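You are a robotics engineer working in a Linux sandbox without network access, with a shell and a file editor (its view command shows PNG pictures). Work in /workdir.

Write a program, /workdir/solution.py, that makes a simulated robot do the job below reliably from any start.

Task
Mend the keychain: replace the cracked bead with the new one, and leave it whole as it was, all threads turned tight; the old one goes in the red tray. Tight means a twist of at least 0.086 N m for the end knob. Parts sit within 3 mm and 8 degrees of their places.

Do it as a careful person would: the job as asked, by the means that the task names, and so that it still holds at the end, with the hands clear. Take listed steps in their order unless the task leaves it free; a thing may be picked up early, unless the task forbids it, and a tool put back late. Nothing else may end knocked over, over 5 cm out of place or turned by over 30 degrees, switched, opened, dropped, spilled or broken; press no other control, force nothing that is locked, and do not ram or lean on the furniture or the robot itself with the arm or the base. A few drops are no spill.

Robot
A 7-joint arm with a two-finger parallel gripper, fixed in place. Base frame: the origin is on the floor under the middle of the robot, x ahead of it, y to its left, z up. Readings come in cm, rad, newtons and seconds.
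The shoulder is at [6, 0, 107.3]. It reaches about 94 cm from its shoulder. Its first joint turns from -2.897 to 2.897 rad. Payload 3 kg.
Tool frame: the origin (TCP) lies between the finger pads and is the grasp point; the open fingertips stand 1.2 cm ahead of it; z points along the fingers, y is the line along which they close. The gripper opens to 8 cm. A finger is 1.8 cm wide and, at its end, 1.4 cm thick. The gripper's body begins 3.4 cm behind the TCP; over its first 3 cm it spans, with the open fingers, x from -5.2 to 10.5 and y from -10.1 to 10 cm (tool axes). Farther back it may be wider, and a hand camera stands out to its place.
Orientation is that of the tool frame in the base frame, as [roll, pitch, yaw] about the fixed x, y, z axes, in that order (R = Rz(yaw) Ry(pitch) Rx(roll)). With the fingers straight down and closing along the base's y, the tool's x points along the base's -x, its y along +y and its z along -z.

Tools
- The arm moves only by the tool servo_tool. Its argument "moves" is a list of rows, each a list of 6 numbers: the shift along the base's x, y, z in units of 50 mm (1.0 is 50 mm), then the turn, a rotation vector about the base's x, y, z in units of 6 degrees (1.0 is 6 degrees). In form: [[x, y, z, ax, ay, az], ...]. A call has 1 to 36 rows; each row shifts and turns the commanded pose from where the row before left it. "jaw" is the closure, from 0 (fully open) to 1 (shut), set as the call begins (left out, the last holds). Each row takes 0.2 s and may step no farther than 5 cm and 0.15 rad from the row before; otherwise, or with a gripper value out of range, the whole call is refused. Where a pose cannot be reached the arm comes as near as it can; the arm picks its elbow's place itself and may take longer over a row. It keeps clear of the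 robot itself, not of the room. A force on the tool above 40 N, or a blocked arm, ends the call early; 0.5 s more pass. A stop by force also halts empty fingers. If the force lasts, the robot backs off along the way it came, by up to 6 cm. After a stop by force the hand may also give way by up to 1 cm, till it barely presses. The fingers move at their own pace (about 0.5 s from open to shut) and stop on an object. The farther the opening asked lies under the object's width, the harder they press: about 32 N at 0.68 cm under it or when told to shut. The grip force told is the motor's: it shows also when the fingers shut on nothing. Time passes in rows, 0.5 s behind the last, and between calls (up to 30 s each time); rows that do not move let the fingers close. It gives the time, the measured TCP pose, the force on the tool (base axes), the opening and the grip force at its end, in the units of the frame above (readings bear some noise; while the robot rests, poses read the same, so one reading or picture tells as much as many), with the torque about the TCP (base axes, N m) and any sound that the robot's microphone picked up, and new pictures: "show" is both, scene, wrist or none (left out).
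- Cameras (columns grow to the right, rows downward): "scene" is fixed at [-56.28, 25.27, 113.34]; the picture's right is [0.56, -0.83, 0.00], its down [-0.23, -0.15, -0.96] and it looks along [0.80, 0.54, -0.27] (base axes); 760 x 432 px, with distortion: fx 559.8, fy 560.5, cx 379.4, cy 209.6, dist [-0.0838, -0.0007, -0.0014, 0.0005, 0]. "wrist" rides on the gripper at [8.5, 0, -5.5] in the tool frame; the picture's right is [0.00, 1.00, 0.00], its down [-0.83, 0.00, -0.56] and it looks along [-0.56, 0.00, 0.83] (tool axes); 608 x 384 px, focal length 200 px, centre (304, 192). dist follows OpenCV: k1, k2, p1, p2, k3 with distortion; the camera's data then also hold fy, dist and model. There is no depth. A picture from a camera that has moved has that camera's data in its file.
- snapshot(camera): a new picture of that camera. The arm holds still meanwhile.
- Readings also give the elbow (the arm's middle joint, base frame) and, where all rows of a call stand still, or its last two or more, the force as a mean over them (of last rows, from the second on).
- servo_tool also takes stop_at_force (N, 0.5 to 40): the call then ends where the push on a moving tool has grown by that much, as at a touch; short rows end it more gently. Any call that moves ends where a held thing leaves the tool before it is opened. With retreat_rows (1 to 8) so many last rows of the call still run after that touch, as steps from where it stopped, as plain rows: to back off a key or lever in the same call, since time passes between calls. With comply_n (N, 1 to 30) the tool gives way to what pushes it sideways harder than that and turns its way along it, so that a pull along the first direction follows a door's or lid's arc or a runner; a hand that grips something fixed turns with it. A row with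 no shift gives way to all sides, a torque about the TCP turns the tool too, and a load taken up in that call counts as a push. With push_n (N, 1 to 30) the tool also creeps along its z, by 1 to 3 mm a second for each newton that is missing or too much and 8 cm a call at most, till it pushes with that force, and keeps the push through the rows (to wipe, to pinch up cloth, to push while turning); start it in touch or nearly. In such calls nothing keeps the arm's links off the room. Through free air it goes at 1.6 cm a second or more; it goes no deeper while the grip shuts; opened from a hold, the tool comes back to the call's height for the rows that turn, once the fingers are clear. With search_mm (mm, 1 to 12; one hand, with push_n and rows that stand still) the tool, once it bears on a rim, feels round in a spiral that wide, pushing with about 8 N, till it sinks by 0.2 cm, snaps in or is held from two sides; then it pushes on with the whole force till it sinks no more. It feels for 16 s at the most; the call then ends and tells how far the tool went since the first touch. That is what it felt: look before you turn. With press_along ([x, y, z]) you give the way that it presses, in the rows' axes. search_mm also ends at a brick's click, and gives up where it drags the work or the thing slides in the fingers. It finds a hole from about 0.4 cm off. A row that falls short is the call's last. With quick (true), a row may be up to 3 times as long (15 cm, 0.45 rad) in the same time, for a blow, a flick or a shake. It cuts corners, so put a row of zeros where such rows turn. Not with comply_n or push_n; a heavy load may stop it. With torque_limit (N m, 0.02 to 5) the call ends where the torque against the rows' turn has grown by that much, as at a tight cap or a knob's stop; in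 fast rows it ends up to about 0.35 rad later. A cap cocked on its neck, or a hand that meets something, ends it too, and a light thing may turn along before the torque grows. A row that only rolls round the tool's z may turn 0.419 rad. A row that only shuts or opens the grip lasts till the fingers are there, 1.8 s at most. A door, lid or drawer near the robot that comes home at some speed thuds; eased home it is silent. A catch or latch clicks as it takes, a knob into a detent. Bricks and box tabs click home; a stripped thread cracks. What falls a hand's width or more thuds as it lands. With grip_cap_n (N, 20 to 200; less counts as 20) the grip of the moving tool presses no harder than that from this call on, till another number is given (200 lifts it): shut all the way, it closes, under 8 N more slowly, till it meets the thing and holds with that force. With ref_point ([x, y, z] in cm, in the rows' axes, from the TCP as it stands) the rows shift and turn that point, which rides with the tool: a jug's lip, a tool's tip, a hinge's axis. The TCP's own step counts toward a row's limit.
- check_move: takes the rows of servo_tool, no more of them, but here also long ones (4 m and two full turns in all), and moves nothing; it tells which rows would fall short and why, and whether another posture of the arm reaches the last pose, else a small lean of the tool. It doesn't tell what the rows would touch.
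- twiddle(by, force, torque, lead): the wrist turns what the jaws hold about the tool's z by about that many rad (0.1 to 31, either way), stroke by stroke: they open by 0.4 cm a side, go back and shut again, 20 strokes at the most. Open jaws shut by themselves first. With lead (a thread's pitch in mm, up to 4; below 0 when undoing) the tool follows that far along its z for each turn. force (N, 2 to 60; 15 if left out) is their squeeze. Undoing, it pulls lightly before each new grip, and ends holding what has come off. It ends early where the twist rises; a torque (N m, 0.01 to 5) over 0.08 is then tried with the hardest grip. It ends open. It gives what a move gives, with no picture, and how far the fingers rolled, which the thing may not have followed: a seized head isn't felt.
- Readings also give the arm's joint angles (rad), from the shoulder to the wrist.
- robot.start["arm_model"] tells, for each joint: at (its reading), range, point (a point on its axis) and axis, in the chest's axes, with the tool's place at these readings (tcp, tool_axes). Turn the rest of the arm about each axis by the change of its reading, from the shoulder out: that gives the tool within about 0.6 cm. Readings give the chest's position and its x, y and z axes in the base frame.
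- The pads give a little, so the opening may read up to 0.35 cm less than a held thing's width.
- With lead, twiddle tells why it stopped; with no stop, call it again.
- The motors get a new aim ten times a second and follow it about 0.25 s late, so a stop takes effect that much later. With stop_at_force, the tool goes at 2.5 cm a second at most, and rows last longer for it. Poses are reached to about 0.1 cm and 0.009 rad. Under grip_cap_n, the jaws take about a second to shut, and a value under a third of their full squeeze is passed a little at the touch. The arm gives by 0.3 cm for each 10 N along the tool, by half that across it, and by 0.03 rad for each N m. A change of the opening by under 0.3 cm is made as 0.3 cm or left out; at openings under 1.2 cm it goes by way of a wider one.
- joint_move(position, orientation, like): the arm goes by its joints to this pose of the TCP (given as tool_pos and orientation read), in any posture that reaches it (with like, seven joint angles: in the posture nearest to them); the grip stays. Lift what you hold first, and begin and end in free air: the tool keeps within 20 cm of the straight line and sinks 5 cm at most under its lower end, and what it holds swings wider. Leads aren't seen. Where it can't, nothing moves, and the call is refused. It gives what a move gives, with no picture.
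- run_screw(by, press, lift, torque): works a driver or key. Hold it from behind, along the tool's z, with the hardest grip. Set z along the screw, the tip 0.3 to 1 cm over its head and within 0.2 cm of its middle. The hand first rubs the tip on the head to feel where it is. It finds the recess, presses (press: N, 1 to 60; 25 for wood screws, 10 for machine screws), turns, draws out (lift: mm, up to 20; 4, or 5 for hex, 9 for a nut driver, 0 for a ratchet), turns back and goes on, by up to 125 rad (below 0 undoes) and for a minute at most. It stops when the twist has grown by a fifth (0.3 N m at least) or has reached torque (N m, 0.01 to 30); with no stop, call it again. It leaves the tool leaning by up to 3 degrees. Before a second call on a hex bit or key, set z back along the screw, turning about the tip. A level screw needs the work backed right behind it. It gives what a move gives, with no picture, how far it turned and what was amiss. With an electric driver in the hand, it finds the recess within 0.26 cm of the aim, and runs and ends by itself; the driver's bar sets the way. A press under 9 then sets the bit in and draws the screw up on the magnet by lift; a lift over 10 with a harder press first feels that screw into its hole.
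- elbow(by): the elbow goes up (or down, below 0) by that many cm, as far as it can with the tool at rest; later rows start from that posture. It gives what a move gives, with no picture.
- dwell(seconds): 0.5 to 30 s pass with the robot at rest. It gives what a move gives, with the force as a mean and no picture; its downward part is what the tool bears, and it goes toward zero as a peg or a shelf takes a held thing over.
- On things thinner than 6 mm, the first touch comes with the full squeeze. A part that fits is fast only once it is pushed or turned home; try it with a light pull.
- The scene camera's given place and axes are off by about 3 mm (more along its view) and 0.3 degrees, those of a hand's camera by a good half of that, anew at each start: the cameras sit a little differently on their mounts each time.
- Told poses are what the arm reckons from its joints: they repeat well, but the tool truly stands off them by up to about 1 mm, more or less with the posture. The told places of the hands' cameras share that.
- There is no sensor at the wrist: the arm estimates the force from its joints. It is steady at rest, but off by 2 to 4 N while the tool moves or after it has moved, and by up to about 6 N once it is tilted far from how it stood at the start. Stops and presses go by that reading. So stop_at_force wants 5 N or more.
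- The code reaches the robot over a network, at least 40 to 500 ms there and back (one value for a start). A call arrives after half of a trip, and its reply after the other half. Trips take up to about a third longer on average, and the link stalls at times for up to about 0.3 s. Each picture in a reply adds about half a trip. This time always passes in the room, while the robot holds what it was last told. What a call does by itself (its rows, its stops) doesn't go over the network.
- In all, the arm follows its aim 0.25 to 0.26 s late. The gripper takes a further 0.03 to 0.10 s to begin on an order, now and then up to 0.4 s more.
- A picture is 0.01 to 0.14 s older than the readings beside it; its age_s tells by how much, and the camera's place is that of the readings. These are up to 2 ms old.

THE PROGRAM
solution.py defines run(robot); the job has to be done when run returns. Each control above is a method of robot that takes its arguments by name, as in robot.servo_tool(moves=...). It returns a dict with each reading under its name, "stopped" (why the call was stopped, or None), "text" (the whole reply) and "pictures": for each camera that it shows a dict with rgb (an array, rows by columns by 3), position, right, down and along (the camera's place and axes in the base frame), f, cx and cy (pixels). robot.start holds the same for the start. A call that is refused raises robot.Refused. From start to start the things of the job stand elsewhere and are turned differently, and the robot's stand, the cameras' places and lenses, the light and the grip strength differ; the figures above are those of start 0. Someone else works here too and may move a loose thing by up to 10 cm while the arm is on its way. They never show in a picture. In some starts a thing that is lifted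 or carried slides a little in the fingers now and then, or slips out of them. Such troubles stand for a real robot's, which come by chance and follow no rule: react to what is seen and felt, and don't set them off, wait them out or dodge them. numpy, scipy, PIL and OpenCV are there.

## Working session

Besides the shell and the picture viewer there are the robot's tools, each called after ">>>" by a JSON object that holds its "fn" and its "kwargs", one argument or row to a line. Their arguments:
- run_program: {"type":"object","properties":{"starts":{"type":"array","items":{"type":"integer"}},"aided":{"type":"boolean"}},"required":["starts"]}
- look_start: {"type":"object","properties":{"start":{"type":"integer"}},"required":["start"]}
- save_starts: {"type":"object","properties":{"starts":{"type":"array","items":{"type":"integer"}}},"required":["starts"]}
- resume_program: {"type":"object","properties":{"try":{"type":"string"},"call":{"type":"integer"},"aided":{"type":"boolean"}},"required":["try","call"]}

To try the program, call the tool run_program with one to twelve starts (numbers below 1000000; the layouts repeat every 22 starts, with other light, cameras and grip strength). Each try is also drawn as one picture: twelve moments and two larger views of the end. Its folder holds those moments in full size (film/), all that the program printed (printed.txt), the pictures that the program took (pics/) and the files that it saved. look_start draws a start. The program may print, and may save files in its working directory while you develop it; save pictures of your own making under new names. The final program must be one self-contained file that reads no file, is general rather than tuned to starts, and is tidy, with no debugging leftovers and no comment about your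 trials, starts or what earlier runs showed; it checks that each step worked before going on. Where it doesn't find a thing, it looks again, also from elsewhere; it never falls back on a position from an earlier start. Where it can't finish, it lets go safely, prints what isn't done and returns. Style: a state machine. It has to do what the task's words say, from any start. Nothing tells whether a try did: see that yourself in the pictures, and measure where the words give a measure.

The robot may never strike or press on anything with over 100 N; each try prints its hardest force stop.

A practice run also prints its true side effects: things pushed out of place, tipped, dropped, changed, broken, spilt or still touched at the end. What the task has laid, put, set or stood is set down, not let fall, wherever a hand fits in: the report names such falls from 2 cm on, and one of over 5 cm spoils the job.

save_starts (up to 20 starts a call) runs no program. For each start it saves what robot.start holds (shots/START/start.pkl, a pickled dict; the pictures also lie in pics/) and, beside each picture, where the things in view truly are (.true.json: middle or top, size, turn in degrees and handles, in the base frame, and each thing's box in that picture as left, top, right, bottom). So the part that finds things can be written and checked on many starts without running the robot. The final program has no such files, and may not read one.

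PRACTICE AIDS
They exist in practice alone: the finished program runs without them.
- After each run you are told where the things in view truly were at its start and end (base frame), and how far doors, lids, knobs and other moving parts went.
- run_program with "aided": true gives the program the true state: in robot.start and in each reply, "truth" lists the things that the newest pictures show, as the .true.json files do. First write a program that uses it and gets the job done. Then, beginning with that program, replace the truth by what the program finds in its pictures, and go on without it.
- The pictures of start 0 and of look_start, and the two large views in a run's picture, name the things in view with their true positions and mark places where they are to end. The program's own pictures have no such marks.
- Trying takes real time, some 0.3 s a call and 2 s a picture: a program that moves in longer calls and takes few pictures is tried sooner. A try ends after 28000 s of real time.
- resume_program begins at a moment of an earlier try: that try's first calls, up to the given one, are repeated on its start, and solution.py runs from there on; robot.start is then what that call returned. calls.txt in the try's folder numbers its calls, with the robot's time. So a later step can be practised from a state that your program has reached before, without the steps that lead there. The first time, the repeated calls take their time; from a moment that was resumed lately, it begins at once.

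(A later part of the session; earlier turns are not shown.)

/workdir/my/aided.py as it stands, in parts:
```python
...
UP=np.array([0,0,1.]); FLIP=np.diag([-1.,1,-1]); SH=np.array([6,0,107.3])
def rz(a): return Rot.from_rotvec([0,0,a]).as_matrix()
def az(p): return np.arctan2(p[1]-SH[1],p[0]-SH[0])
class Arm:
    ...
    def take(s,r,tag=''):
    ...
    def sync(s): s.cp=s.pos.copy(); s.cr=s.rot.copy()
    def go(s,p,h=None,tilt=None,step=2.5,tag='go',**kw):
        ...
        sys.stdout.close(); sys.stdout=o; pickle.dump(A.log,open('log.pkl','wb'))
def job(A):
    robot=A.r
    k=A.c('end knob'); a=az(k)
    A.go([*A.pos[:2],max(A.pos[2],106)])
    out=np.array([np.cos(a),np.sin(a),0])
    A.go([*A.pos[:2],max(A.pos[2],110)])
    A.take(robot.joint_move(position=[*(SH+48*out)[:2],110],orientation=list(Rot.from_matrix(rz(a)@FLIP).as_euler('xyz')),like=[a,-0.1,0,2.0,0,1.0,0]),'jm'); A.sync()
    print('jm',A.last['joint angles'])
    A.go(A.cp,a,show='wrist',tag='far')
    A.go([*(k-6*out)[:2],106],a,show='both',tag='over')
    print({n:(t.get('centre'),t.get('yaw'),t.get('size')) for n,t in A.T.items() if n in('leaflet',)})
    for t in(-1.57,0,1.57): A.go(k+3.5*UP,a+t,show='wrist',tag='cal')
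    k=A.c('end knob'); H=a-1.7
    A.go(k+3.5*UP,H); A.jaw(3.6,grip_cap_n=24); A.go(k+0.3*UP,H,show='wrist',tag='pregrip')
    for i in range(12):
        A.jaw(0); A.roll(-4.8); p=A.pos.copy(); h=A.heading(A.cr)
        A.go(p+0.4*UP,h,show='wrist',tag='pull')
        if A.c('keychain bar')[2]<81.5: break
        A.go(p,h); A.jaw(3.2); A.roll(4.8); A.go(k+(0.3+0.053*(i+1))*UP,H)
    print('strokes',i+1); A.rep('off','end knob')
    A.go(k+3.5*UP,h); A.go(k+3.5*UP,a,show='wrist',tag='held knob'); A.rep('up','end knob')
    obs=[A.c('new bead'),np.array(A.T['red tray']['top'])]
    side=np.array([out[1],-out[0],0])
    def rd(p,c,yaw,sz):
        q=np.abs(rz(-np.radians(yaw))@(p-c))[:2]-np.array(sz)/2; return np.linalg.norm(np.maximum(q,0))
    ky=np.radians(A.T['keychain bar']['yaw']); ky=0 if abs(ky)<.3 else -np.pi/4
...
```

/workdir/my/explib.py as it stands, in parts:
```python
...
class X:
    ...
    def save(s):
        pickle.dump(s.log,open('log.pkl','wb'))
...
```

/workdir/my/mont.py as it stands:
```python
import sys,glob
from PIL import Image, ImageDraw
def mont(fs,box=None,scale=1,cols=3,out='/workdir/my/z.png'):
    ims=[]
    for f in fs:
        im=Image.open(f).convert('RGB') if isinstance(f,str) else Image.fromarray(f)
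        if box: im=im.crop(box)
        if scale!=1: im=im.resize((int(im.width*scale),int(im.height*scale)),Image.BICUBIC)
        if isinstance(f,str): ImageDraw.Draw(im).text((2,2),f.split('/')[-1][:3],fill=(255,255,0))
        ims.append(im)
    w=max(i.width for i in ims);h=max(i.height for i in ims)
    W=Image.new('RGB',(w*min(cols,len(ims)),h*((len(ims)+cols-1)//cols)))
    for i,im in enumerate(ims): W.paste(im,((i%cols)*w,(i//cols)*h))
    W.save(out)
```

```bash
cd /workdir && cat > my/anom.py <<'E'
import sys,re,glob,numpy as np
for d in sys.argv[1:]:
    print('==',d); last=None
    for l in open(d+'/notes.txt'):
        m=re.match(r'(\w+) (.*) t ([\d.]+) inhand \[(.*?)\] tilt (\d+) gap ([\d.]+)',l)
        if m:
            v=np.array(m[4].split(),float); cur=(m[2],v,int(m[5]))
            if m[1] not in('grip','off','end') and last and (np.abs(v-last[1]).max()>0.17 or abs(cur[2]-last[2])>1): print('  ',l.strip()[:100],'<-',last[1],last[2])
            last=cur
        elif l.startswith('moved') and np.abs(np.array(re.search(r'\[(.*)\]',l)[1].split(),float)).max()>.15: print('  ',l.strip())
        elif 'sound' in l or 'limit' in l or l.startswith('  off') or l.startswith('strokes') or (l.startswith('left') and not l.strip().endswith(' 0')): print('  ',l.strip()[:130])
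E
python3 my/anom.py runs/014_start{2,3,6,11,13,17,21,22}; python3 - <<'E'
import pickle
for s in (7,20):
    L=pickle.load(open(f'/workdir/runs/014_start{s}/log.pkl','rb'))
    print(L[-1][1]['tool_pos'],L[-1][1]['joint angles'])
E
```

```text
== runs/014_start2
   off pull [ 0.06 -0.04 -0.2 ]
   strokes 8
   low pink t 140.8 inhand [-2.26  3.06 -5.37] tilt 179 gap 0.0 bar [2.0, 66.5, 81.3] 0 <- [ 0.   -0.04 -0.35] 0
   left [-4.3, 59.6, 74.8] 180
   off touch [0.09 0.11 0.26]
   off left cracked bead [-0.05 -0.09 -0.26]
   ! pregrip pink 195.1 stopped in row 4: the force on the tool passed its limit at 40 N (the readings are from after the stop); the 
== runs/014_start3
   strokes 8
   off touch [0.05 0.07 0.27]
== runs/014_start6
   strokes 8
   off touch [0.05 0.04 0.27]
   up new bead t 235.5 inhand [ 1.49 -2.35 -8.7 ] tilt 122 gap 0.13 bar [48.4, 52.7, 81.3] 0 <- [-0.03  0.   -0.48] 0
   carried new bead t 238.4 inhand [ -9.32 -14.07 -15.6 ] tilt 120 gap 0.0 bar [48.4, 52.7, 81.3] 0 <- [ 1.49 -2.35 -8.7 ] 122
   off hover new bead [-3.52 -3.77 -4.25]
   hover new bead t 241.3 inhand [-16.6  -22.1  -24.75] tilt 120 gap 0.0 bar [48.4, 52.7, 81.3] 0 <- [ -9.32 -14.07 -15.6 ] 120
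   off on new bead [-7.07 -7.82 -3.56]
== runs/014_start11
   strokes 8
   off on end knob [0.03 0.07 0.31]
== runs/014_start13
   strokes 8
   off touch [0.07 0.11 0.29]
   off left cracked bead [-0.1  -0.04 -0.22]
   up pink t 195.5 inhand [  0.07   0.03 -16.54] tilt 0 gap 0.06 bar [51.9, 56.2, 81.3] 0 <- [-0.09  0.04 -0.35] 0
   carried pink t 197.1 inhand [ -9.59  -4.01 -16.68] tilt 0 gap 0.06 bar [51.9, 56.2, 81.3] 0 <- [  0.07   0.03 -16.54] 0
   off hover pink [-2.82 -1.15 -4.02]
   hover pink t 198.9 inhand [-16.47  -6.96 -26.91] tilt 0 gap 0.06 bar [51.9, 56.2, 81.3] 0 <- [ -9.59  -4.01 -16.68] 0
   off on pink [-6.11 -2.82 -5.94]
   on pink t 201.1 inhand [-16.62  -6.77 -27.1 ] tilt 0 gap 0.06 bar [51.9, 56.2, 81.3] 0 <- [-16.47  -6.96 -26.91] 0
   off on end knob [0.13 0.04 0.28]
== runs/014_start17
   strokes 8
   carried cracked bead t 157.8 inhand [ 0.04  0.06 -0.49] tilt 10 gap 2.44 bar [17.0, 76.5, 81.3] 0 <- [-0.02  0.03 -0.55] 0
   off on end knob [0.05 0.02 0.28]
== runs/014_start21
   strokes 8
   carried cracked bead t 163.4 inhand [ 0.08  0.06 -0.51] tilt 6 gap 2.45 bar [12.0, 76.5, 81.3] 0 <- [ 0.04  0.01 -0.49] 0
   off touch [0.06 0.08 0.37]
   off left cracked bead [-0.07 -0.05 -0.46]
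== runs/014_start22
   off pull [ 0.03 -0.03 -0.23]
   strokes 8
   up end knob t 111.6 inhand [-0.05  0.1  -0.29] tilt 0 gap 1.94 bar [1.9, 71.5, 81.3] 0 <- [ 0.03 -0.14 -0.33] 1
   up cracked bead t 147.3 inhand [ 0.   -0.04 -0.94] tilt 0 gap 2.46 bar [1.9, 71.5, 81.3] 0 <- [-0.01 -0.06 -0.54] 0
   off touch [-0.01  0.09  0.3 ]
   off left cracked bead [-0.01 -0.12 -0.34]
[-26.22, 34.15, 109.95] [0.97, -0.74, 1.127, 2.232, 0.675, 1.342, 1.792]
[-19.75, 35.98, 110.0] [0.942, -0.768, 1.035, 2.313, 0.66, 1.344, 1.651]
```

```bash
cd /workdir && python3 - <<'E'
s=open('my/aided.py').read()
s=s[:s.index('def job(A):')]+'''def job(A):
    robot=A.r
    k=A.c('end knob'); a=az(k); out=np.array([np.cos(a),np.sin(a),0])
    P=lambda t:print(t,A.pos,A.last['joint angles'],A.last['elbow'])
    P('start')
    A.go([*A.pos[:2],max(A.pos[2],108)]); 
    A.go(A.cp,az(A.pos)); P('turned')
    A.take(robot.elbow(by=20)); A.sync(); P('elbow')
    A.go([*(SH+45*out)[:2],108],a); P('front')
    A.take(robot.elbow(by=20)); A.sync(); P('elbow')
    A.go([*(k-6*out)[:2],106],a); P('over')
    c=robot.start['pictures']['scene']; v=k-c['position']; h=np.arctan2(v[1],v[0])
    p=c['position']+v*0.7; p[2]=101
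    if np.linalg.norm((p-SH)[:2])<70:
        A.go([*p[:2],106])
        for d in (np.pi/2,np.pi):
            A.go(p,h+d,show='scene')
'''
open('solution.py','w').write(s)
E
```

```text
(no output)
```

>>> {"fn": "run_program", "kwargs": {
  "starts": [7,20,39],
  "aided": true
}}

```text
start 7: the program ran to its end; ended at 17 s after 9 calls; force stops 0; side effects: none; picture: runs/015_start7/film.png
truly, at the start (base frame, cm): small bead middle [2.0, 71.5, 79.5], turned 0.0 degrees; small bead middle [2.0, 71.5, 81.2], turned 0.0 degrees; spacer bead middle [2.0, 71.5, 82.5], turned 0.0 degrees; new bead middle [-13.2, 77.1, 75.7], turned 3.0 degrees; small bead middle [2.0, 71.5, 86.0], turned 0.0 degrees; end knob middle [2.0, 71.5, 87.8], turned 0.0 degrees; cracked bead middle [2.0, 71.5, 84.1], turned 0.0 degrees; red tray top [21.0, 70.5, 74.4], turned 0.0 degrees
truly, at the end (base frame, cm): small bead middle [2.0, 71.5, 79.5], turned 0.0 degrees; small bead middle [2.0, 71.5, 81.2], turned 0.0 degrees; spacer bead middle [2.0, 71.5, 82.5], turned 0.0 degrees; new bead middle [-13.2, 77.1, 75.7], turned 3.0 degrees; small bead middle [2.0, 71.5, 86.0], turned 0.0 degrees; end knob middle [2.0, 71.5, 87.8], turned 0.0 degrees; cracked bead middle [2.0, 71.5, 84.1], turned 0.0 degrees; red tray top [21.0, 70.5, 74.4], turned 0.0 degrees; keychain bar middle [2.0, 71.5, 81.3], turned 0.0 degrees; large bead middle [-13.5, 82.5, 75.7], turned 3.0 degrees; bead peg board middle [-21.5, 79.3, 74.7], turned 3.0 degrees

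start 20: the program ran to its end; ended at 18 s after 9 calls; force stops 0; side effects: none; picture: runs/015_start20/film.png
truly, at the start (base frame, cm): small bead middle [2.0, 76.5, 79.5], turned 0.0 degrees; small bead middle [2.0, 76.5, 81.2], turned 0.0 degrees; spacer bead middle [2.0, 76.5, 82.5], turned 0.0 degrees; new bead middle [-15.6, 62.3, 75.7], turned -21.0 degrees; small bead middle [2.0, 76.5, 86.0], turned 0.0 degrees; end knob middle [2.0, 76.5, 87.8], turned 0.0 degrees; cracked bead middle [2.0, 76.5, 84.1], turned 0.0 degrees; red tray top [21.0, 75.5, 74.4], turned 0.0 degrees
truly, at the end (base frame, cm): small bead middle [2.0, 76.5, 79.5], turned 0.0 degrees; small bead middle [2.0, 76.5, 81.2], turned 0.0 degrees; spacer bead middle [2.0, 76.5, 82.5], turned 0.0 degrees; new bead middle [-15.6, 62.3, 75.7], turned -21.0 degrees; small bead middle [2.0, 76.5, 86.0], turned 0.0 degrees; end knob middle [2.0, 76.5, 87.8], turned 0.0 degrees; cracked bead middle [2.0, 76.5, 84.1], turned 0.0 degrees; red tray top [21.0, 75.5, 74.4], turned 0.0 degrees; large bead middle [-13.6, 67.3, 75.7], turned -21.0 degrees; bead peg board middle [-22.1, 67.8, 74.7], turned -21.0 degrees; keychain bar middle [2.0, 76.5, 81.3], turned 0.0 degrees

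start 39: the program ran to its end; ended at 24 s after 9 calls; force stops 0; side effects: none; picture: runs/015_start39/film.png
truly, at the start (base frame, cm): small bead middle [17.0, 76.5, 79.5], turned 0.0 degrees; small bead middle [17.0, 76.5, 81.2], turned 0.0 degrees; spacer bead middle [17.0, 76.5, 82.5], turned 0.0 degrees; new bead middle [7.4, 64.6, 75.7], turned -3.0 degrees; small bead middle [17.0, 76.5, 86.0], turned 0.0 degrees; end knob middle [17.0, 76.5, 87.8], turned 0.0 degrees; cracked bead middle [17.0, 76.5, 84.1], turned 0.0 degrees; red tray top [36.0, 75.5, 74.4], turned 0.0 degrees; thumb nut middle [-37.0, 72.3, 75.1], turned 0.0 degrees; bead peg board middle [-0.6, 67.8, 74.7], turned -3.0 degrees; thumb nut middle [-44.0, 72.3, 75.1], turned 0.0 degrees; clamp rest middle [-40.5, 75.5, 74.7], turned 0.0 degrees; clamp plate middle [-40.5, 78.5, 75.6], turned 0.0 degrees
truly, at the end (base frame, cm): small bead middle [17.0, 76.5, 79.5], turned 0.0 degrees; small bead middle [17.0, 76.5, 81.2], turned 0.0 degrees; spacer bead middle [17.0, 76.5, 82.5], turned 0.0 degrees; new bead middle [7.4, 64.6, 75.7], turned -3.0 degrees; small bead middle [17.0, 76.5, 86.0], turned 0.0 degrees; end knob middle [17.0, 76.5, 87.8], turned 0.0 degrees; cracked bead middle [17.0, 76.5, 84.1], turned 0.0 degrees; red tray top [36.0, 75.5, 74.4], turned 0.0 degrees; bead peg board middle [-0.6, 67.8, 74.7], turned -3.0 degrees; large bead middle [7.7, 70.0, 75.7], turned -3.0 degrees; keychain bar middle [17.0, 76.5, 81.3], turned 0.0 degrees
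```

```bash
cd /workdir && cat runs/015_start{7,20,39}/notes.txt | cut -c1-125; python3 -c "
import sys;sys.path.insert(0,'my')
from mont import *
fs=sorted(glob.glob('runs/015_start7/pics/*scene.png'))[1:]
mont(fs,(200,0,600,330),1.6,2)"
```

```text
start [-26.21  34.24 102.81] [0.923, -0.719, 1.274, 2.339, 0.752, 1.178, 1.765] [-11.8, -10.41, 132.72]
turned [-26.21  34.22 107.97] [1.386, -0.377, 0.869, 2.299, 0.319, 1.115, -0.255] [-1.4, -5.41, 138.61]
elbow [-26.2   34.22 107.97] [1.386, -0.377, 0.869, 2.3, 0.319, 1.115, -0.255] [-1.4, -5.41, 138.61]
  off go [-11.42  -4.15  -0.03]
front [ -7.93  40.78 107.97] [0.297, -1.391, 1.086, 2.314, 1.1, 1.789, -0.871] [-25.19, -1.9, 116.69]
elbow [ -7.96  40.77 107.98] [0.298, -1.391, 1.086, 2.314, 1.1, 1.789, -0.871] [-25.19, -1.9, 116.69]
  off go [ -5.47 -13.04   1.04]
over [ -3.13  52.47 107.04] [-0.117, -1.398, 1.201, 2.011, 1.25, 1.824, -0.824] [-23.5, 11.21, 115.6]
  off go [11.39 -4.83  0.63]
  off go [10.66 -4.56  5.34]
  off go [10.66 -4.51  5.25]
start [-19.76  35.98 109.07] [0.941, -0.766, 1.051, 2.328, 0.67, 1.323, 1.649] [-10.99, -11.09, 132.9]
turned [-19.79  35.97 109.06] [1.328, -0.475, 0.78, 2.356, 0.358, 1.164, -0.293] [-1.81, -7.49, 138.11]
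elbow [-19.73  36.01 109.05] [1.326, -0.473, 0.778, 2.356, 0.358, 1.164, -0.291] [-1.81, -7.49, 138.11]
  off go [-10.65  -4.09   0.44]
front [ -7.    40.85 108.44] [0.18, -1.564, 1.033, 2.3, 1.185, 1.953, -0.944] [-26.31, 1.39, 111.8]
elbow [ -7.    40.84 108.43] [0.18, -1.564, 1.033, 2.302, 1.185, 1.951, -0.944] [-26.28, 1.29, 111.7]
  off go [ -5.61 -17.96   1.5 ]
over [ -3.3   52.55 107.5 ] [-0.117, -1.389, 1.197, 2.004, 1.244, 1.822, -0.833] [-23.4, 11.19, 116.01]
  off go [ 0.62 -0.22  0.02]
start [-21.3   49.73 104.19] [2.185, 0.087, -0.115, 2.039, 0.012, 1.018, 2.065] [0.5, 9.5, 138.11]
turned [-21.29  49.7  108.01] [2.035, 0.054, 0.038, 1.977, 0.0, 1.114, -0.005] [1.29, 8.69, 138.41]
elbow [-21.32  49.69 108.02] [2.035, 0.054, 0.038, 1.977, -0.002, 1.114, 0.0] [1.29, 8.69, 138.41]
front [ 12.49  44.54 108.04] [1.78, -0.319, -0.332, 2.372, -0.112, 1.073, 0.086] [9.2, -1.89, 139.8]
elbow [ 12.44  44.56 108.05] [1.778, -0.319, -0.33, 2.372, -0.113, 1.073, 0.096] [9.09, -1.92, 139.8]
over [ 16.19  70.48 105.97] [1.686, 0.564, -0.354, 1.33, 0.194, 1.281, -0.105] [6.09, 23.59, 129.91]
```

View /workdir/my/z.png

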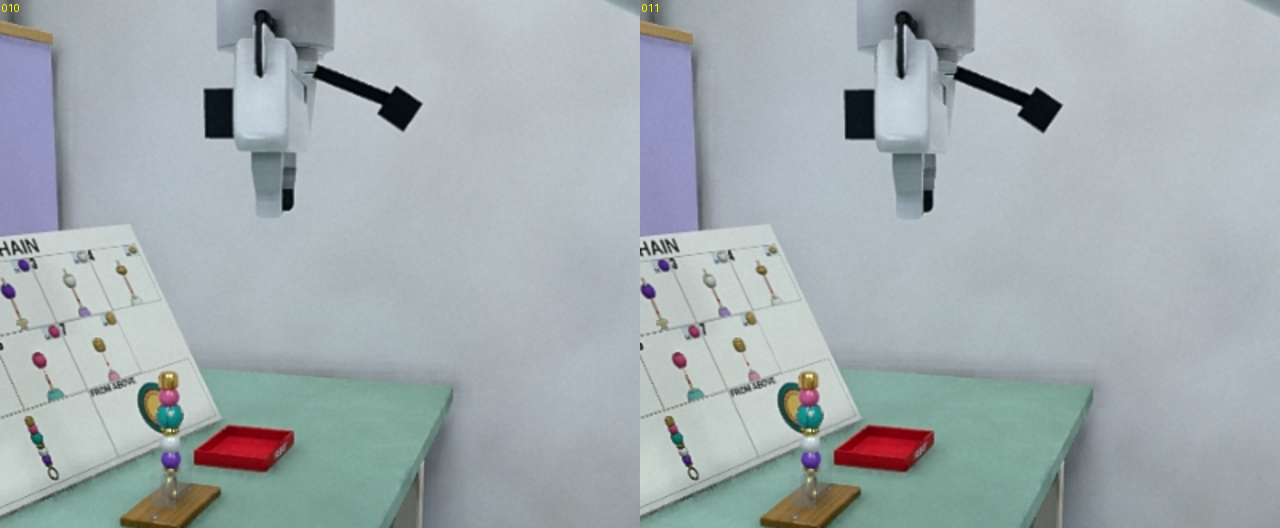

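```bash
cd /workdir && python3 - <<'E'
import pickle,numpy as np
from scipy.spatial.transform import Rotation as Rot
d=pickle.load(open('shots/7/start.pkl','rb')); m=d['arm_model']
def fk(q):
    R=np.eye(3);t=np.zeros(3);pts=[]
    for a,p,ax,qq in zip(m['at'],m['point'],m['axis'],q):
        pts.append(R@p+t)
        Q=Rot.from_rotvec(np.array(ax)*(qq-a)).as_matrix(); t=t+R@(p-Q@np.array(p)); R=R@Q
    return R@m['tcp']+t+[0,0,107.3],np.array(pts)+[0,0,107.3]
q0=np.array([0.97, -0.74, 1.127, 2.232, 0.675, 1.342, 1.792]);q1=np.array([1.63,-0.2,0,2.2,0,1.14,0])
for s in np.linspace(0,1,6): p,P=fk(q0+s*(q1-q0)); print(p.round(1),P[3].round(1))
for s in range(40):
    d=pickle.load(open(f'shots/{s}/start.pkl','rb')); q=d['joint angles']
    if abs(q[2])>.5: print(s,d['tool_pos'],q,d['elbow'])
E
python3 - <<'E'
s=open('/workdir/my/aided.py').read()
s=s[:s.index('def job(A):')]+'''def job(A):
    robot=A.r
    k=A.c('end knob'); a=az(k); out=np.array([np.cos(a),np.sin(a),0])
    P=lambda t:print(t,A.pos,A.last['joint angles'],A.last['elbow'])
    P('start')
    A.go([*A.pos[:2],max(A.pos[2],108)]); 
    A.go(A.cp,az(A.pos)); P('turned')
    b=az(A.pos)
    A.go([SH[0]+58*np.cos(b),58*np.sin(b),108],b); P('out')
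    A.take(robot.elbow(by=20)); A.sync(); P('elbow')
    for f in (.5,1):
        c=b+f*(a-b); A.go([SH[0]+58*np.cos(c),58*np.sin(c),108],c); P('front')
    A.go([*(k-6*out)[:2],106],a); P('over')
    A.take(robot.elbow(by=20)); A.sync(); P('elbow')
    print(A.last['text'][-300:])
    A.take(robot.joint_move(position=list(A.pos),orientation=A.last['orientation'],like=[a,0.5,0,1.4,0,1.2,0]),'jm'); A.sync(); P('jm')
'''
open('/workdir/solution.py','w').write(s)
E
```

```text
[-26.1  34.2 110. ] [-10.7 -11.2 133. ]
[-21.7  37.  115.2] [ -6.3 -10.  135.8]
[-16.   40.2 117.7] [ -2.2  -8.  137.9]
[ -9.8  43.6 117.4] [  1.3  -5.1 139.2]
[ -3.4  46.6 114.9] [  4.   -1.8 139.8]
[  3.1  48.9 110.7] [  5.9   1.8 139.9]
1 [0.39, 41.64, 107.56] [1.033, -0.48, 0.618, 2.456, 0.304, 1.107, 1.456] [-2.49, -5.01, 138.39]
3 [-3.32, 46.24, 102.17] [0.667, -0.349, 1.066, 2.382, 0.374, 0.963, 1.485] [-4.01, 1.3, 138.39]
5 [-4.41, 39.16, 106.44] [1.262, -0.496, 0.531, 2.52, 0.276, 1.073, 1.602] [-0.62, -7.11, 138.5]
7 [-26.21, 34.24, 102.81] [0.923, -0.719, 1.274, 2.339, 0.752, 1.178, 1.765] [-11.8, -10.41, 132.72]
9 [-5.05, 44.27, 102.47] [0.986, -0.311, 0.808, 2.431, 0.274, 0.946, 1.604] [-1.29, -0.2, 139.1]
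12 [-15.9, 37.85, 113.05] [0.929, -0.721, 0.942, 2.274, 0.574, 1.379, 1.607] [-9.59, -9.8, 134.29]
15 [2.32, 45.34, 103.78] [0.948, -0.304, 0.679, 2.417, 0.229, 0.977, 1.475] [-0.19, 0.3, 139.4]
20 [-19.76, 35.98, 109.07] [0.941, -0.766, 1.051, 2.328, 0.67, 1.323, 1.649] [-10.99, -11.09, 132.9]
23 [2.45, 44.61, 110.6] [1.019, -0.391, 0.569, 2.321, 0.232, 1.168, 1.461] [-0.69, -2.5, 139.21]
24 [-20.89, 35.36, 104.59] [0.983, -0.695, 1.121, 2.402, 0.674, 1.182, 1.696] [-9.89, -10.39, 133.89]
27 [-18.26, 35.08, 109.85] [1.105, -0.682, 0.915, 2.374, 0.55, 1.276, 1.717] [-7.0, -11.31, 135.0]
31 [-9.85, 47.49, 111.63] [1.047, -0.248, 0.785, 2.143, 0.188, 1.183, 1.744] [-0.11, 1.1, 139.41]
36 [-23.16, 33.88, 104.46] [1.091, -0.62, 1.094, 2.403, 0.606, 1.134, 1.813] [-7.59, -10.1, 135.2]
```

>>> {"fn": "run_program", "kwargs": {
  "starts": [7,20],
  "aided": true
}}

```text
start 7: the program crashed; ended at 14 s after 9 calls; force stops 0; side effects: none; picture: runs/016_start7/film.png
truly, at the start (base frame, cm): small bead middle [2.0, 71.5, 79.5], turned 0.0 degrees; small bead middle [2.0, 71.5, 81.2], turned 0.0 degrees; spacer bead middle [2.0, 71.5, 82.5], turned 0.0 degrees; new bead middle [-13.2, 77.1, 75.7], turned 3.0 degrees; small bead middle [2.0, 71.5, 86.0], turned 0.0 degrees; end knob middle [2.0, 71.5, 87.8], turned 0.0 degrees; cracked bead middle [2.0, 71.5, 84.1], turned 0.0 degrees; red tray top [21.0, 70.5, 74.4], turned 0.0 degrees
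truly, at the end (base frame, cm): small bead middle [2.0, 71.5, 79.5], turned 0.0 degrees; small bead middle [2.0, 71.5, 81.2], turned 0.0 degrees; spacer bead middle [2.0, 71.5, 82.5], turned 0.0 degrees; new bead middle [-13.2, 77.1, 75.7], turned 3.0 degrees; small bead middle [2.0, 71.5, 86.0], turned 0.0 degrees; end knob middle [2.0, 71.5, 87.8], turned 0.0 degrees; cracked bead middle [2.0, 71.5, 84.1], turned 0.0 degrees; red tray top [21.0, 70.5, 74.4], turned 0.0 degrees; keychain bar middle [2.0, 71.5, 81.3], turned 0.0 degrees; large bead middle [-13.5, 82.5, 75.7], turned 3.0 degrees; bead peg board middle [-21.5, 79.3, 74.7], turned 3.0 degrees
Traceback (most recent call last):
  File "solution.py", line 64, in run
    try: job(A)
         ~~~^^^
  File "solution.py", line 82, in job
    A.take(robot.joint_move(position=list(A.pos),orientation=A.last['orientation'],like=[a,0.5,0,1.4,0,1.2,0]),'jm'); A.sync(); P('jm')
           ~~~~~~~~~~~~~~~~^^^^^^^^^^^^^^^^^^^^^^^^^^^^^^^^^^^^^^^^^^^^^^^^^^^^^^^^^^^^^^^^^^^^^^^^^^^^^^^^^^^
Refused: it found no way there; nothing moved

start 20: the program crashed; ended at 13 s after 9 calls; force stops 0; side effects: none; picture: runs/016_start20/film.png
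truly, at the start (base frame, cm): small bead middle [2.0, 76.5, 79.5], turned 0.0 degrees; small bead middle [2.0, 76.5, 81.2], turned 0.0 degrees; spacer bead middle [2.0, 76.5, 82.5], turned 0.0 degrees; new bead middle [-15.6, 62.3, 75.7], turned -21.0 degrees; small bead middle [2.0, 76.5, 86.0], turned 0.0 degrees; end knob middle [2.0, 76.5, 87.8], turned 0.0 degrees; cracked bead middle [2.0, 76.5, 84.1], turned 0.0 degrees; red tray top [21.0, 75.5, 74.4], turned 0.0 degrees
truly, at the end (base frame, cm): small bead middle [2.0, 76.5, 79.5], turned 0.0 degrees; small bead middle [2.0, 76.5, 81.2], turned 0.0 degrees; spacer bead middle [2.0, 76.5, 82.5], turned 0.0 degrees; new bead middle [-15.6, 62.3, 75.7], turned -21.0 degrees; small bead middle [2.0, 76.5, 86.0], turned 0.0 degrees; end knob middle [2.0, 76.5, 87.8], turned 0.0 degrees; cracked bead middle [2.0, 76.5, 84.1], turned 0.0 degrees; red tray top [21.0, 75.5, 74.4], turned 0.0 degrees; large bead middle [-13.6, 67.3, 75.7], turned -21.0 degrees; bead peg board middle [-22.1, 67.8, 74.7], turned -21.0 degrees; keychain bar middle [2.0, 76.5, 81.3], turned 0.0 degrees
Traceback (most recent call last):
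  File "solution.py", line 64, in run
    try: job(A)
         ~~~^^^
  File "solution.py", line 82, in job
    A.take(robot.joint_move(position=list(A.pos),orientation=A.last['orientation'],like=[a,0.5,0,1.4,0,1.2,0]),'jm'); A.sync(); P('jm')
           ~~~~~~~~~~~~~~~~^^^^^^^^^^^^^^^^^^^^^^^^^^^^^^^^^^^^^^^^^^^^^^^^^^^^^^^^^^^^^^^^^^^^^^^^^^^^^^^^^^^
Refused: it found no way there; nothing moved
```

```bash
cd /workdir && cat runs/016_start{7,20}/notes.txt | cut -c1-125 | grep -v chest
```

```text
start [-26.21  34.24 102.81] [0.923, -0.719, 1.274, 2.339, 0.752, 1.178, 1.765] [-11.8, -10.41, 132.72]
turned [-26.26  34.24 107.97] [1.386, -0.375, 0.869, 2.299, 0.318, 1.115, -0.257] [-1.4, -5.31, 138.71]
out [-33.73  42.27 107.99] [0.482, -0.621, 1.6, 1.89, 0.649, 1.3, -0.442] [-14.3, -1.3, 132.79]
elbow [-33.71  42.25 107.99] [0.487, -0.621, 1.597, 1.894, 0.649, 1.297, -0.442] [-14.3, -1.39, 132.91]
front [-16.98  53.29 108.03] [0.086, -1.058, 1.395, 1.85, 1.033, 1.581, -0.651] [-21.41, 5.8, 124.11]
  off go [-13.69  -3.19   0.02]
front [-10.93  54.72 108.02] [-0.026, -1.175, 1.328, 1.871, 1.121, 1.667, -0.691] [-22.2, 8.79, 121.27]
  off go [-13.28 -10.79   2.02]
over [-10.94  54.72 108.02] [-0.026, -1.175, 1.328, 1.871, 1.119, 1.667, -0.691] [-22.19, 8.69, 121.33]
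elbow [-10.94  54.72 108.02] [-0.026, -1.175, 1.328, 1.871, 1.119, 1.667, -0.691] [-22.19, 8.69, 121.33]
1, -0.05, 0.04]
finger_gap: 8.0
grip_force: 0.0
joint angles: [-0.026, -1.175, 1.328, 1.871, 1.119, 1.667, -0.691]
elbow: [-22.19, 8.69, 121.33]
out of reach, approached as far as the arm can: row 1
start [-19.76  35.98 109.07] [0.941, -0.766, 1.051, 2.328, 0.67, 1.323, 1.649] [-10.99, -11.09, 132.9]
turned [-19.79  35.97 109.06] [1.328, -0.475, 0.78, 2.356, 0.358, 1.164, -0.293] [-1.81, -7.49, 138.11]
out [-27.76  47.19 107.98] [0.339, -0.813, 1.511, 1.871, 0.822, 1.412, -0.545] [-18.08, 0.29, 129.4]
elbow [-27.76  47.14 107.99] [0.342, -0.813, 1.508, 1.874, 0.824, 1.408, -0.545] [-17.99, 0.2, 129.4]
front [-13.24  54.75 108.03] [0.0, -1.129, 1.36, 1.847, 1.094, 1.637, -0.677] [-21.8, 8.09, 122.39]
  off go [-13.68  -2.73  -0.02]
front [-10.71  55.19 107.98] [-0.099, -1.34, 1.246, 1.843, 1.258, 1.812, -0.74] [-23.18, 10.78, 117.09]
  off go [-13.06 -15.33   1.99]
over [-10.75  55.18 107.99] [-0.098, -1.34, 1.246, 1.843, 1.257, 1.812, -0.74] [-23.2, 10.73, 117.1]
elbow [-10.75  55.18 107.99] [-0.098, -1.34, 1.246, 1.843, 1.258, 1.812, -0.74] [-23.2, 10.73, 117.1]
e: [0.09, 0.15, 0.0]
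finger_gap: 7.99
grip_force: 0.2
joint angles: [-0.098, -1.34, 1.246, 1.843, 1.258, 1.812, -0.74]
elbow: [-23.2, 10.73, 117.1]
out of reach, approached as far as the arm can: row 1
```

View /workdir/runs/016_start7/film.png

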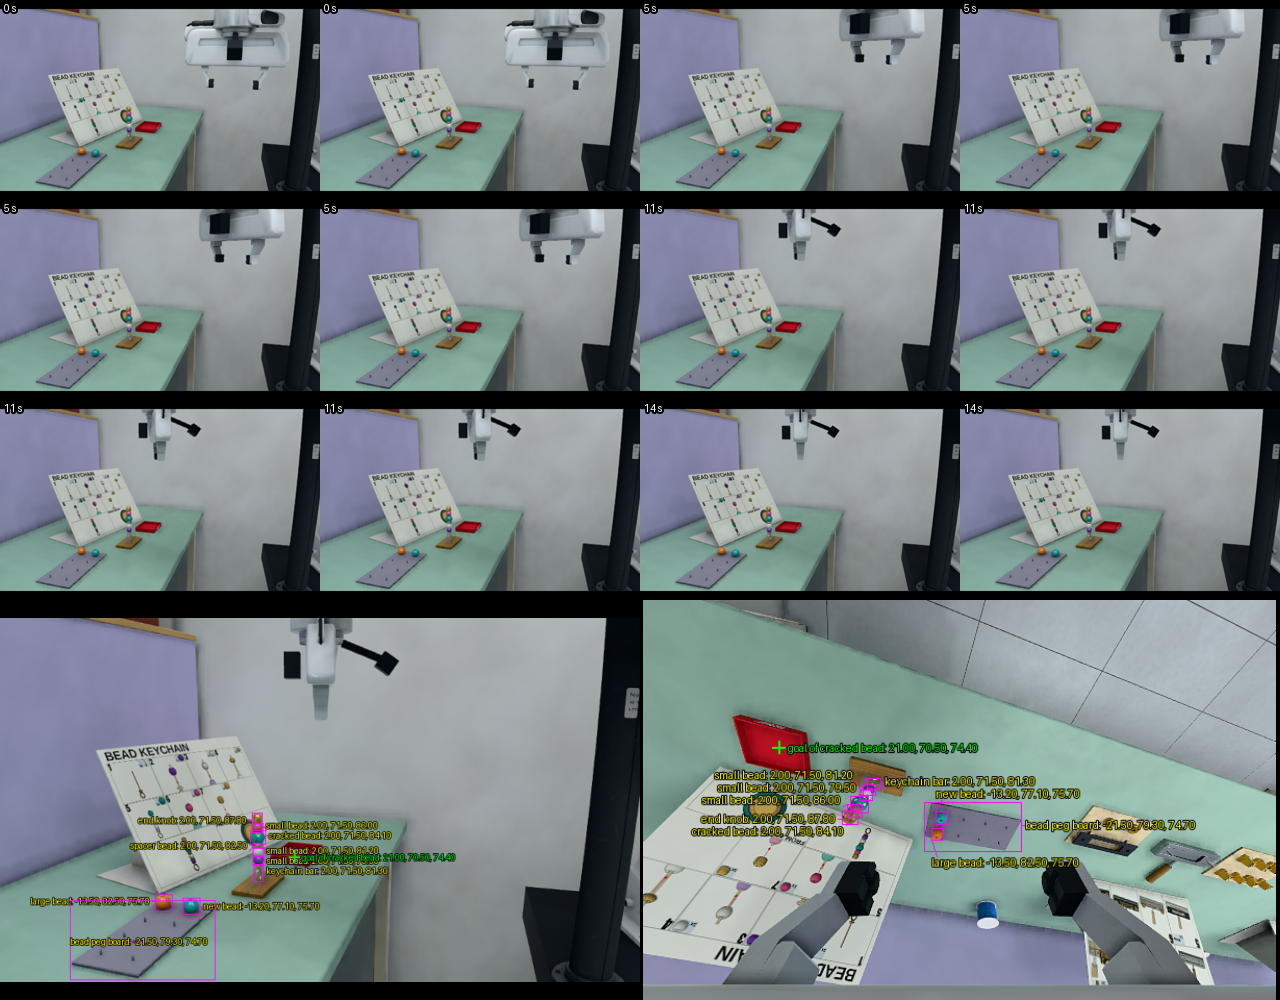

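```bash
cd /workdir && python3 - <<'E'
import pickle,numpy as np,cv2
A=[];b=[]
for s in range(40):
    d=pickle.load(open(f'shots/{s}/start.pkl','rb')); c=d['pictures']['scene']; im=c['rgb']
    row=im[60:70].mean((0,2))<45
    xs=np.flatnonzero(row)
    segs=np.split(xs,np.flatnonzero(np.diff(xs)>6)+1) if len(xs) else []
    for g in segs:
        if len(g)>35 and (im[140:150,max(g[0]-12,0):g[-1]].mean(2)<50).mean()>.4:
            K=np.array([[c['f'],0,c['cx']],[0,c['fy'],c['cy']],[0,0,1]])
            n=cv2.undistortPoints(np.array([[[g[0],65]],[[g[-1],65]]],float),K,c['dist'])[:,0]
            r=n[:,:1]*c['right']+n[:,1:]*c['down']+c['along']; ang=np.arctan2(r[:,1],r[:,0])
            if g[-1]<757:
                m=ang.mean(); A.append([-np.sin(m),np.cos(m)]); b.append(np.dot(A[-1],c['position'][:2]))
                print(s,g[0],g[-1],c['position'][:2],np.degrees(ang).round(1))
x=np.linalg.lstsq(np.array(A),np.array(b),rcond=None)[0]; print(x,(np.array(A)@x-b).round(1))
E
```

```text
1 630 673 [-94.01  21.87] [-1.9 -5.6]
21 72 198 [-17.32  -9.08] [93.5 82.3]
24 8 61 [46.92 -2.96] [164.6 160.4]
25 12 171 [-19.25  -4.08] [89.2 75.7]
36 645 718 [-64.19  12.47] [8.1 2. ]
39 548 695 [-34.93   4.27] [41.2 28.2]
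[-16.44403794  16.87776981] [ 0.1  0.1  0.1 -0.   0.2 -0.1]
```

```bash
cd /workdir && python3 - <<'E'
s=open('/workdir/my/aided.py').read()
s=s[:s.index('def job(A):')]+'''def job(A):
    robot=A.r
    k=A.c('end knob'); a=az(k); out=np.array([np.cos(a),np.sin(a),0])
    P=lambda t:print(t,A.pos,A.last['joint angles'],A.last['elbow'])
    A.go([*A.pos[:2],130],az(A.pos)); P('raised')
    try:
        A.take(robot.joint_move(position=[*(SH+52*out)[:2],126],orientation=list(Rot.from_matrix(rz(a)@FLIP).as_euler('xyz')),like=[a,0.1,0,1.5,0,1.5,0]),'jm'); A.sync(); P('jm')
    except robot.Refused as e: print('refused')
    A.go([*(SH+52*out)[:2],126],a); P('front')
    A.go([*(k-6*out)[:2],106],a); P('over')
'''
open('/workdir/solution.py','w').write(s)
E
```

```text
(no output)
```

>>> {"fn": "run_program", "kwargs": {
  "starts": [7,20,36],
  "aided": true
}}

```text
start 7: the program ran to its end; ended at 9 s after 4 calls; force stops 0; side effects: none; picture: runs/017_start7/film.png
truly, at the start (base frame, cm): small bead middle [2.0, 71.5, 79.5], turned 0.0 degrees; small bead middle [2.0, 71.5, 81.2], turned 0.0 degrees; spacer bead middle [2.0, 71.5, 82.5], turned 0.0 degrees; new bead middle [-13.2, 77.1, 75.7], turned 3.0 degrees; small bead middle [2.0, 71.5, 86.0], turned 0.0 degrees; end knob middle [2.0, 71.5, 87.8], turned 0.0 degrees; cracked bead middle [2.0, 71.5, 84.1], turned 0.0 degrees; red tray top [21.0, 70.5, 74.4], turned 0.0 degrees
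truly, at the end (base frame, cm): small bead middle [2.0, 71.5, 79.5], turned 0.0 degrees; small bead middle [2.0, 71.5, 81.2], turned 0.0 degrees; spacer bead middle [2.0, 71.5, 82.5], turned 0.0 degrees; new bead middle [-13.2, 77.1, 75.7], turned 3.0 degrees; small bead middle [2.0, 71.5, 86.0], turned 0.0 degrees; end knob middle [2.0, 71.5, 87.8], turned 0.0 degrees; cracked bead middle [2.0, 71.5, 84.1], turned 0.0 degrees; red tray top [21.0, 70.5, 74.4], turned 0.0 degrees

start 20: the program ran to its end; ended at 8 s after 4 calls; force stops 0; side effects: none; picture: runs/017_start20/film.png
truly, at the start (base frame, cm): small bead middle [2.0, 76.5, 79.5], turned 0.0 degrees; small bead middle [2.0, 76.5, 81.2], turned 0.0 degrees; spacer bead middle [2.0, 76.5, 82.5], turned 0.0 degrees; new bead middle [-15.6, 62.3, 75.7], turned -21.0 degrees; small bead middle [2.0, 76.5, 86.0], turned 0.0 degrees; end knob middle [2.0, 76.5, 87.8], turned 0.0 degrees; cracked bead middle [2.0, 76.5, 84.1], turned 0.0 degrees; red tray top [21.0, 75.5, 74.4], turned 0.0 degrees
truly, at the end (base frame, cm): small bead middle [2.0, 76.5, 79.5], turned 0.0 degrees; small bead middle [2.0, 76.5, 81.2], turned 0.0 degrees; spacer bead middle [2.0, 76.5, 82.5], turned 0.0 degrees; new bead middle [-15.6, 62.3, 75.7], turned -21.0 degrees; small bead middle [2.0, 76.5, 86.0], turned 0.0 degrees; end knob middle [2.0, 76.5, 87.8], turned 0.0 degrees; cracked bead middle [2.0, 76.5, 84.1], turned 0.0 degrees; red tray top [21.0, 75.5, 74.4], turned 0.0 degrees

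start 36: the program ran to its end; ended at 9 s after 4 calls; force stops 0; side effects: none; picture: runs/017_start36/film.png
truly, at the start (base frame, cm): small bead middle [7.0, 71.5, 79.5], turned 0.0 degrees; small bead middle [7.0, 71.5, 81.2], turned 0.0 degrees; spacer bead middle [7.0, 71.5, 82.5], turned 0.0 degrees; new bead middle [-5.6, 59.2, 75.7], turned 4.0 degrees; small bead middle [7.0, 71.5, 86.0], turned 0.0 degrees; end knob middle [7.0, 71.5, 87.8], turned 0.0 degrees; cracked bead middle [7.0, 71.5, 84.1], turned 0.0 degrees; red tray top [26.0, 70.5, 74.4], turned 0.0 degrees; bead peg board middle [-13.9, 61.4, 74.7], turned 4.0 degrees
truly, at the end (base frame, cm): small bead middle [7.0, 71.5, 79.5], turned 0.0 degrees; small bead middle [7.0, 71.5, 81.2], turned 0.0 degrees; spacer bead middle [7.0, 71.5, 82.5], turned 0.0 degrees; new bead middle [-5.6, 59.2, 75.7], turned 4.0 degrees; small bead middle [7.0, 71.5, 86.0], turned 0.0 degrees; end knob middle [7.0, 71.5, 87.8], turned 0.0 degrees; cracked bead middle [7.0, 71.5, 84.1], turned 0.0 degrees; red tray top [26.0, 70.5, 74.4], turned 0.0 degrees
```

```bash
cd /workdir && cat runs/017_start*/notes.txt | cut -c1-125
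```

```text
  off go [-0.03  0.04 -5.21]
raised [-19.79  36.02 124.79] [0.449, -1.161, 0.883, 1.901, 0.901, 2.007, -0.26] [-20.99, -5.91, 124.7]
refused
  off go [-12.4   -8.68  -0.69]
front [ -9.12  43.25 125.31] [-0.099, -1.377, 0.791, 1.81, 1.103, 2.244, -0.651] [-23.2, 8.79, 119.09]
  off go [-11.42 -26.99  19.2 ]
over [ -9.11  43.52 125.2 ] [-0.101, -1.377, 0.794, 1.808, 1.107, 2.239, -0.649] [-23.1, 8.92, 119.09]
  off go [-0.03 -0.06 -6.76]
raised [-23.19  33.82 123.24] [0.764, -0.939, 0.941, 1.969, 0.733, 1.78, -0.044] [-14.88, -10.91, 129.9]
refused
  off go [-15.3   -9.25  -1.5 ]
front [ -8.57  42.74 124.5 ] [-0.084, -1.389, 0.794, 1.85, 1.089, 2.234, -0.653] [-23.42, 8.4, 118.69]
  off go [-15.43 -22.71  18.43]
over [ -8.51  42.79 124.43] [-0.084, -1.391, 0.796, 1.852, 1.089, 2.231, -0.654] [-23.49, 8.4, 118.61]
  off go [-0.03 -0.01 -6.98]
raised [-26.24  34.23 123.02] [1.29, -0.463, 0.824, 1.957, 0.333, 1.513, 0.312] [-2.31, -7.01, 138.09]
refused
  off go [-13.31  -8.09  -1.41]
front [-10.21  43.83 124.59] [-0.04, -1.328, 0.843, 1.81, 1.082, 2.183, -0.634] [-23.09, 7.32, 120.19]
  off go [-11.16 -19.38  16.63]
over [ -8.82  46.13 122.63] [-0.103, -1.358, 0.878, 1.813, 1.131, 2.166, -0.654] [-23.02, 9.42, 119.1]
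```

```bash
cd /workdir && python3 - <<'E'
import pickle
for d in ('017_start7','017_start36','015_start7'):
    L=pickle.load(open(f'runs/{d}/log.pkl','rb'))
    for tag,r in L[1:5]:
        print(d,tag,r['tool_pos'],[l for l in r['text'].split('\n') if 'reach' in l or 'elbow' in l])
E
python3 -c "
import sys;sys.path.insert(0,'my')
from mont import *
mont(['shots/%d/pics/000_scene.png'%s for s in (24,25,36,39)],None,0.8,2)"
```

```text
017_start7 go [-26.24, 34.23, 123.02] ['elbow: [-2.31, -7.01, 138.09]', "out of reach, approached as far as the arm can: row 13 (row 13: the arm would meet the robot's body; short by 0.6 cm and 0.052 rad)"]
017_start7 go [-10.21, 43.83, 124.59] ['elbow: [-23.09, 7.32, 120.19]', "out of reach, approached as far as the arm can: row 8 (row 8: the arm would meet the robot's body; short by 0.9 cm and 0.0 rad)"]
017_start7 go [-8.82, 46.13, 122.63] ['elbow: [-23.02, 9.42, 119.1]', "out of reach, approached as far as the arm can: row 2 (row 2: the arm would meet the robot's body; short by 1.5 cm and 0.0 rad)"]
017_start36 go [-23.19, 33.82, 123.24] ['elbow: [-14.88, -10.91, 129.9]', "out of reach, approached as far as the arm can: row 13 (row 13: the arm would meet the robot's body; short by 0.8 cm and 0.07 rad)"]
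017_start36 go [-8.57, 42.74, 124.5] ['elbow: [-23.42, 8.4, 118.69]', "out of reach, approached as far as the arm can: row 8 (row 8: the arm would meet the robot's body; short by 1.6 cm and 0.0 rad)"]
017_start36 go [-8.51, 42.79, 124.43] ['elbow: [-23.49, 8.4, 118.61]', "out of reach, approached as far as the arm can: row 1 (row 1: the arm would meet the robot's body; short by 2.2 cm and 0.0 rad)"]
015_start7 go [-26.2, 34.17, 108.06] ['elbow: [-10.89, -11.12, 132.88]']
015_start7 go [-26.21, 34.22, 107.97] ['elbow: [-1.4, -5.41, 138.61]']
015_start7  [-26.2, 34.22, 107.97] ['elbow: [-1.4, -5.41, 138.61]', 'out of reach, approached as far as the arm can: row 1']
015_start7 go [-7.93, 40.78, 107.97] ['elbow: [-25.19, -1.9, 116.69]', "out of reach, approached as far as the arm can: row 9 (row 9: the arm would meet the robot's body; short by 2.4 cm and 0.052 rad)"]
```

View /workdir/my/z.png

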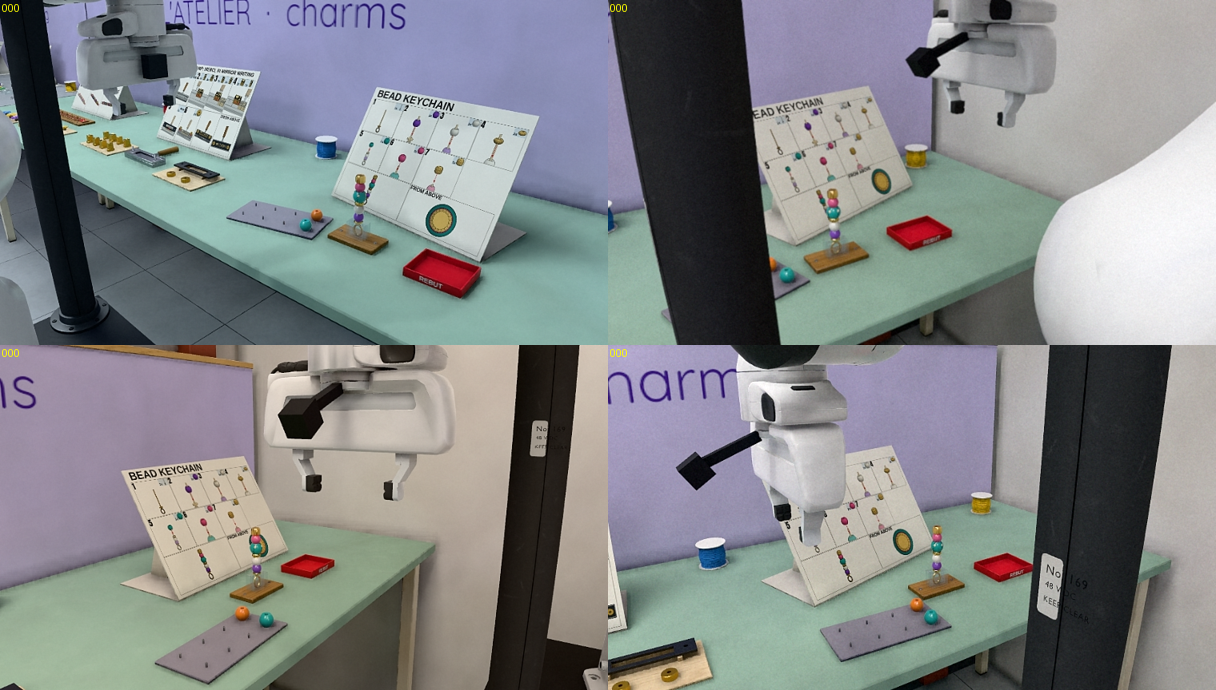

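```bash
cd /workdir && python3 - <<'E'
s=open('/workdir/my/aided.py').read()
s=s[:s.index('def job(A):')]+'''def job(A):
    p=np.array([25,45,120.]); a=az(p)
    A.go(p,a); A.go(p,a+np.pi-0.5)
    v=np.array([-16-25,17-45,0.]); v/=np.linalg.norm(v)
    A.go(p,None,np.cross(-UP,v)*1.1,show='wrist')
'''
open('/workdir/solution.py','w').write(s)
E
```

```text
(no output)
```

>>> {"fn": "run_program", "kwargs": {
  "starts": [0]
}}

```text
start 0: the program ran to its end; ended at 10 s after 3 calls; force stops 0; side effects: none; picture: runs/018_start0/film.png
truly, at the start (base frame, cm): small bead middle [2.0, 71.5, 79.5], turned 0.0 degrees; small bead middle [2.0, 71.5, 81.2], turned 0.0 degrees; spacer bead middle [2.0, 71.5, 82.5], turned 0.0 degrees; new bead middle [-9.0, 63.6, 75.7], turned 23.0 degrees; small bead middle [2.0, 71.5, 86.0], turned 0.0 degrees; end knob middle [2.0, 71.5, 87.8], turned 0.0 degrees; cracked bead middle [2.0, 71.5, 84.1], turned 0.0 degrees; red tray top [21.0, 70.5, 74.4], turned 0.0 degrees; keychain bar middle [2.0, 71.5, 81.3], turned 0.0 degrees; scrap tray middle [21.0, 70.5, 74.9], turned 0.0 degrees
truly, at the end (base frame, cm): small bead middle [2.0, 71.5, 79.5], turned 0.0 degrees; small bead middle [2.0, 71.5, 81.2], turned 0.0 degrees; spacer bead middle [2.0, 71.5, 82.5], turned 0.0 degrees; new bead middle [-9.0, 63.6, 75.7], turned 23.0 degrees; small bead middle [2.0, 71.5, 86.0], turned 0.0 degrees; end knob middle [2.0, 71.5, 87.8], turned 0.0 degrees; cracked bead middle [2.0, 71.5, 84.1], turned 0.0 degrees; red tray top [21.0, 70.5, 74.4], turned 0.0 degrees
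```

```bash
cd /workdir && ls runs/018_start0/pics | tail -2; cat runs/018_start0/pics/*[1-9]_wrist.json; python3 -c "
import sys;sys.path.insert(0,'my')
from mont import *
im=Image.open(sorted(glob.glob('runs/018_start0/pics/*wrist.png'))[-1]).rotate(180); im.resize((912,576)).save('my/z.png')"
```

```text
004_wrist.json
004_wrist.png
{"position": [31.87, 50.41, 114.98], "right": [0.5899, -0.8053, -0.0608], "down": [0.1364, 0.0252, 0.9903], "along": [-0.7959, -0.5925, 0.1246], "f": 199.8, "cx": 304.0, "cy": 192.0, "age_s": 0.044}
```

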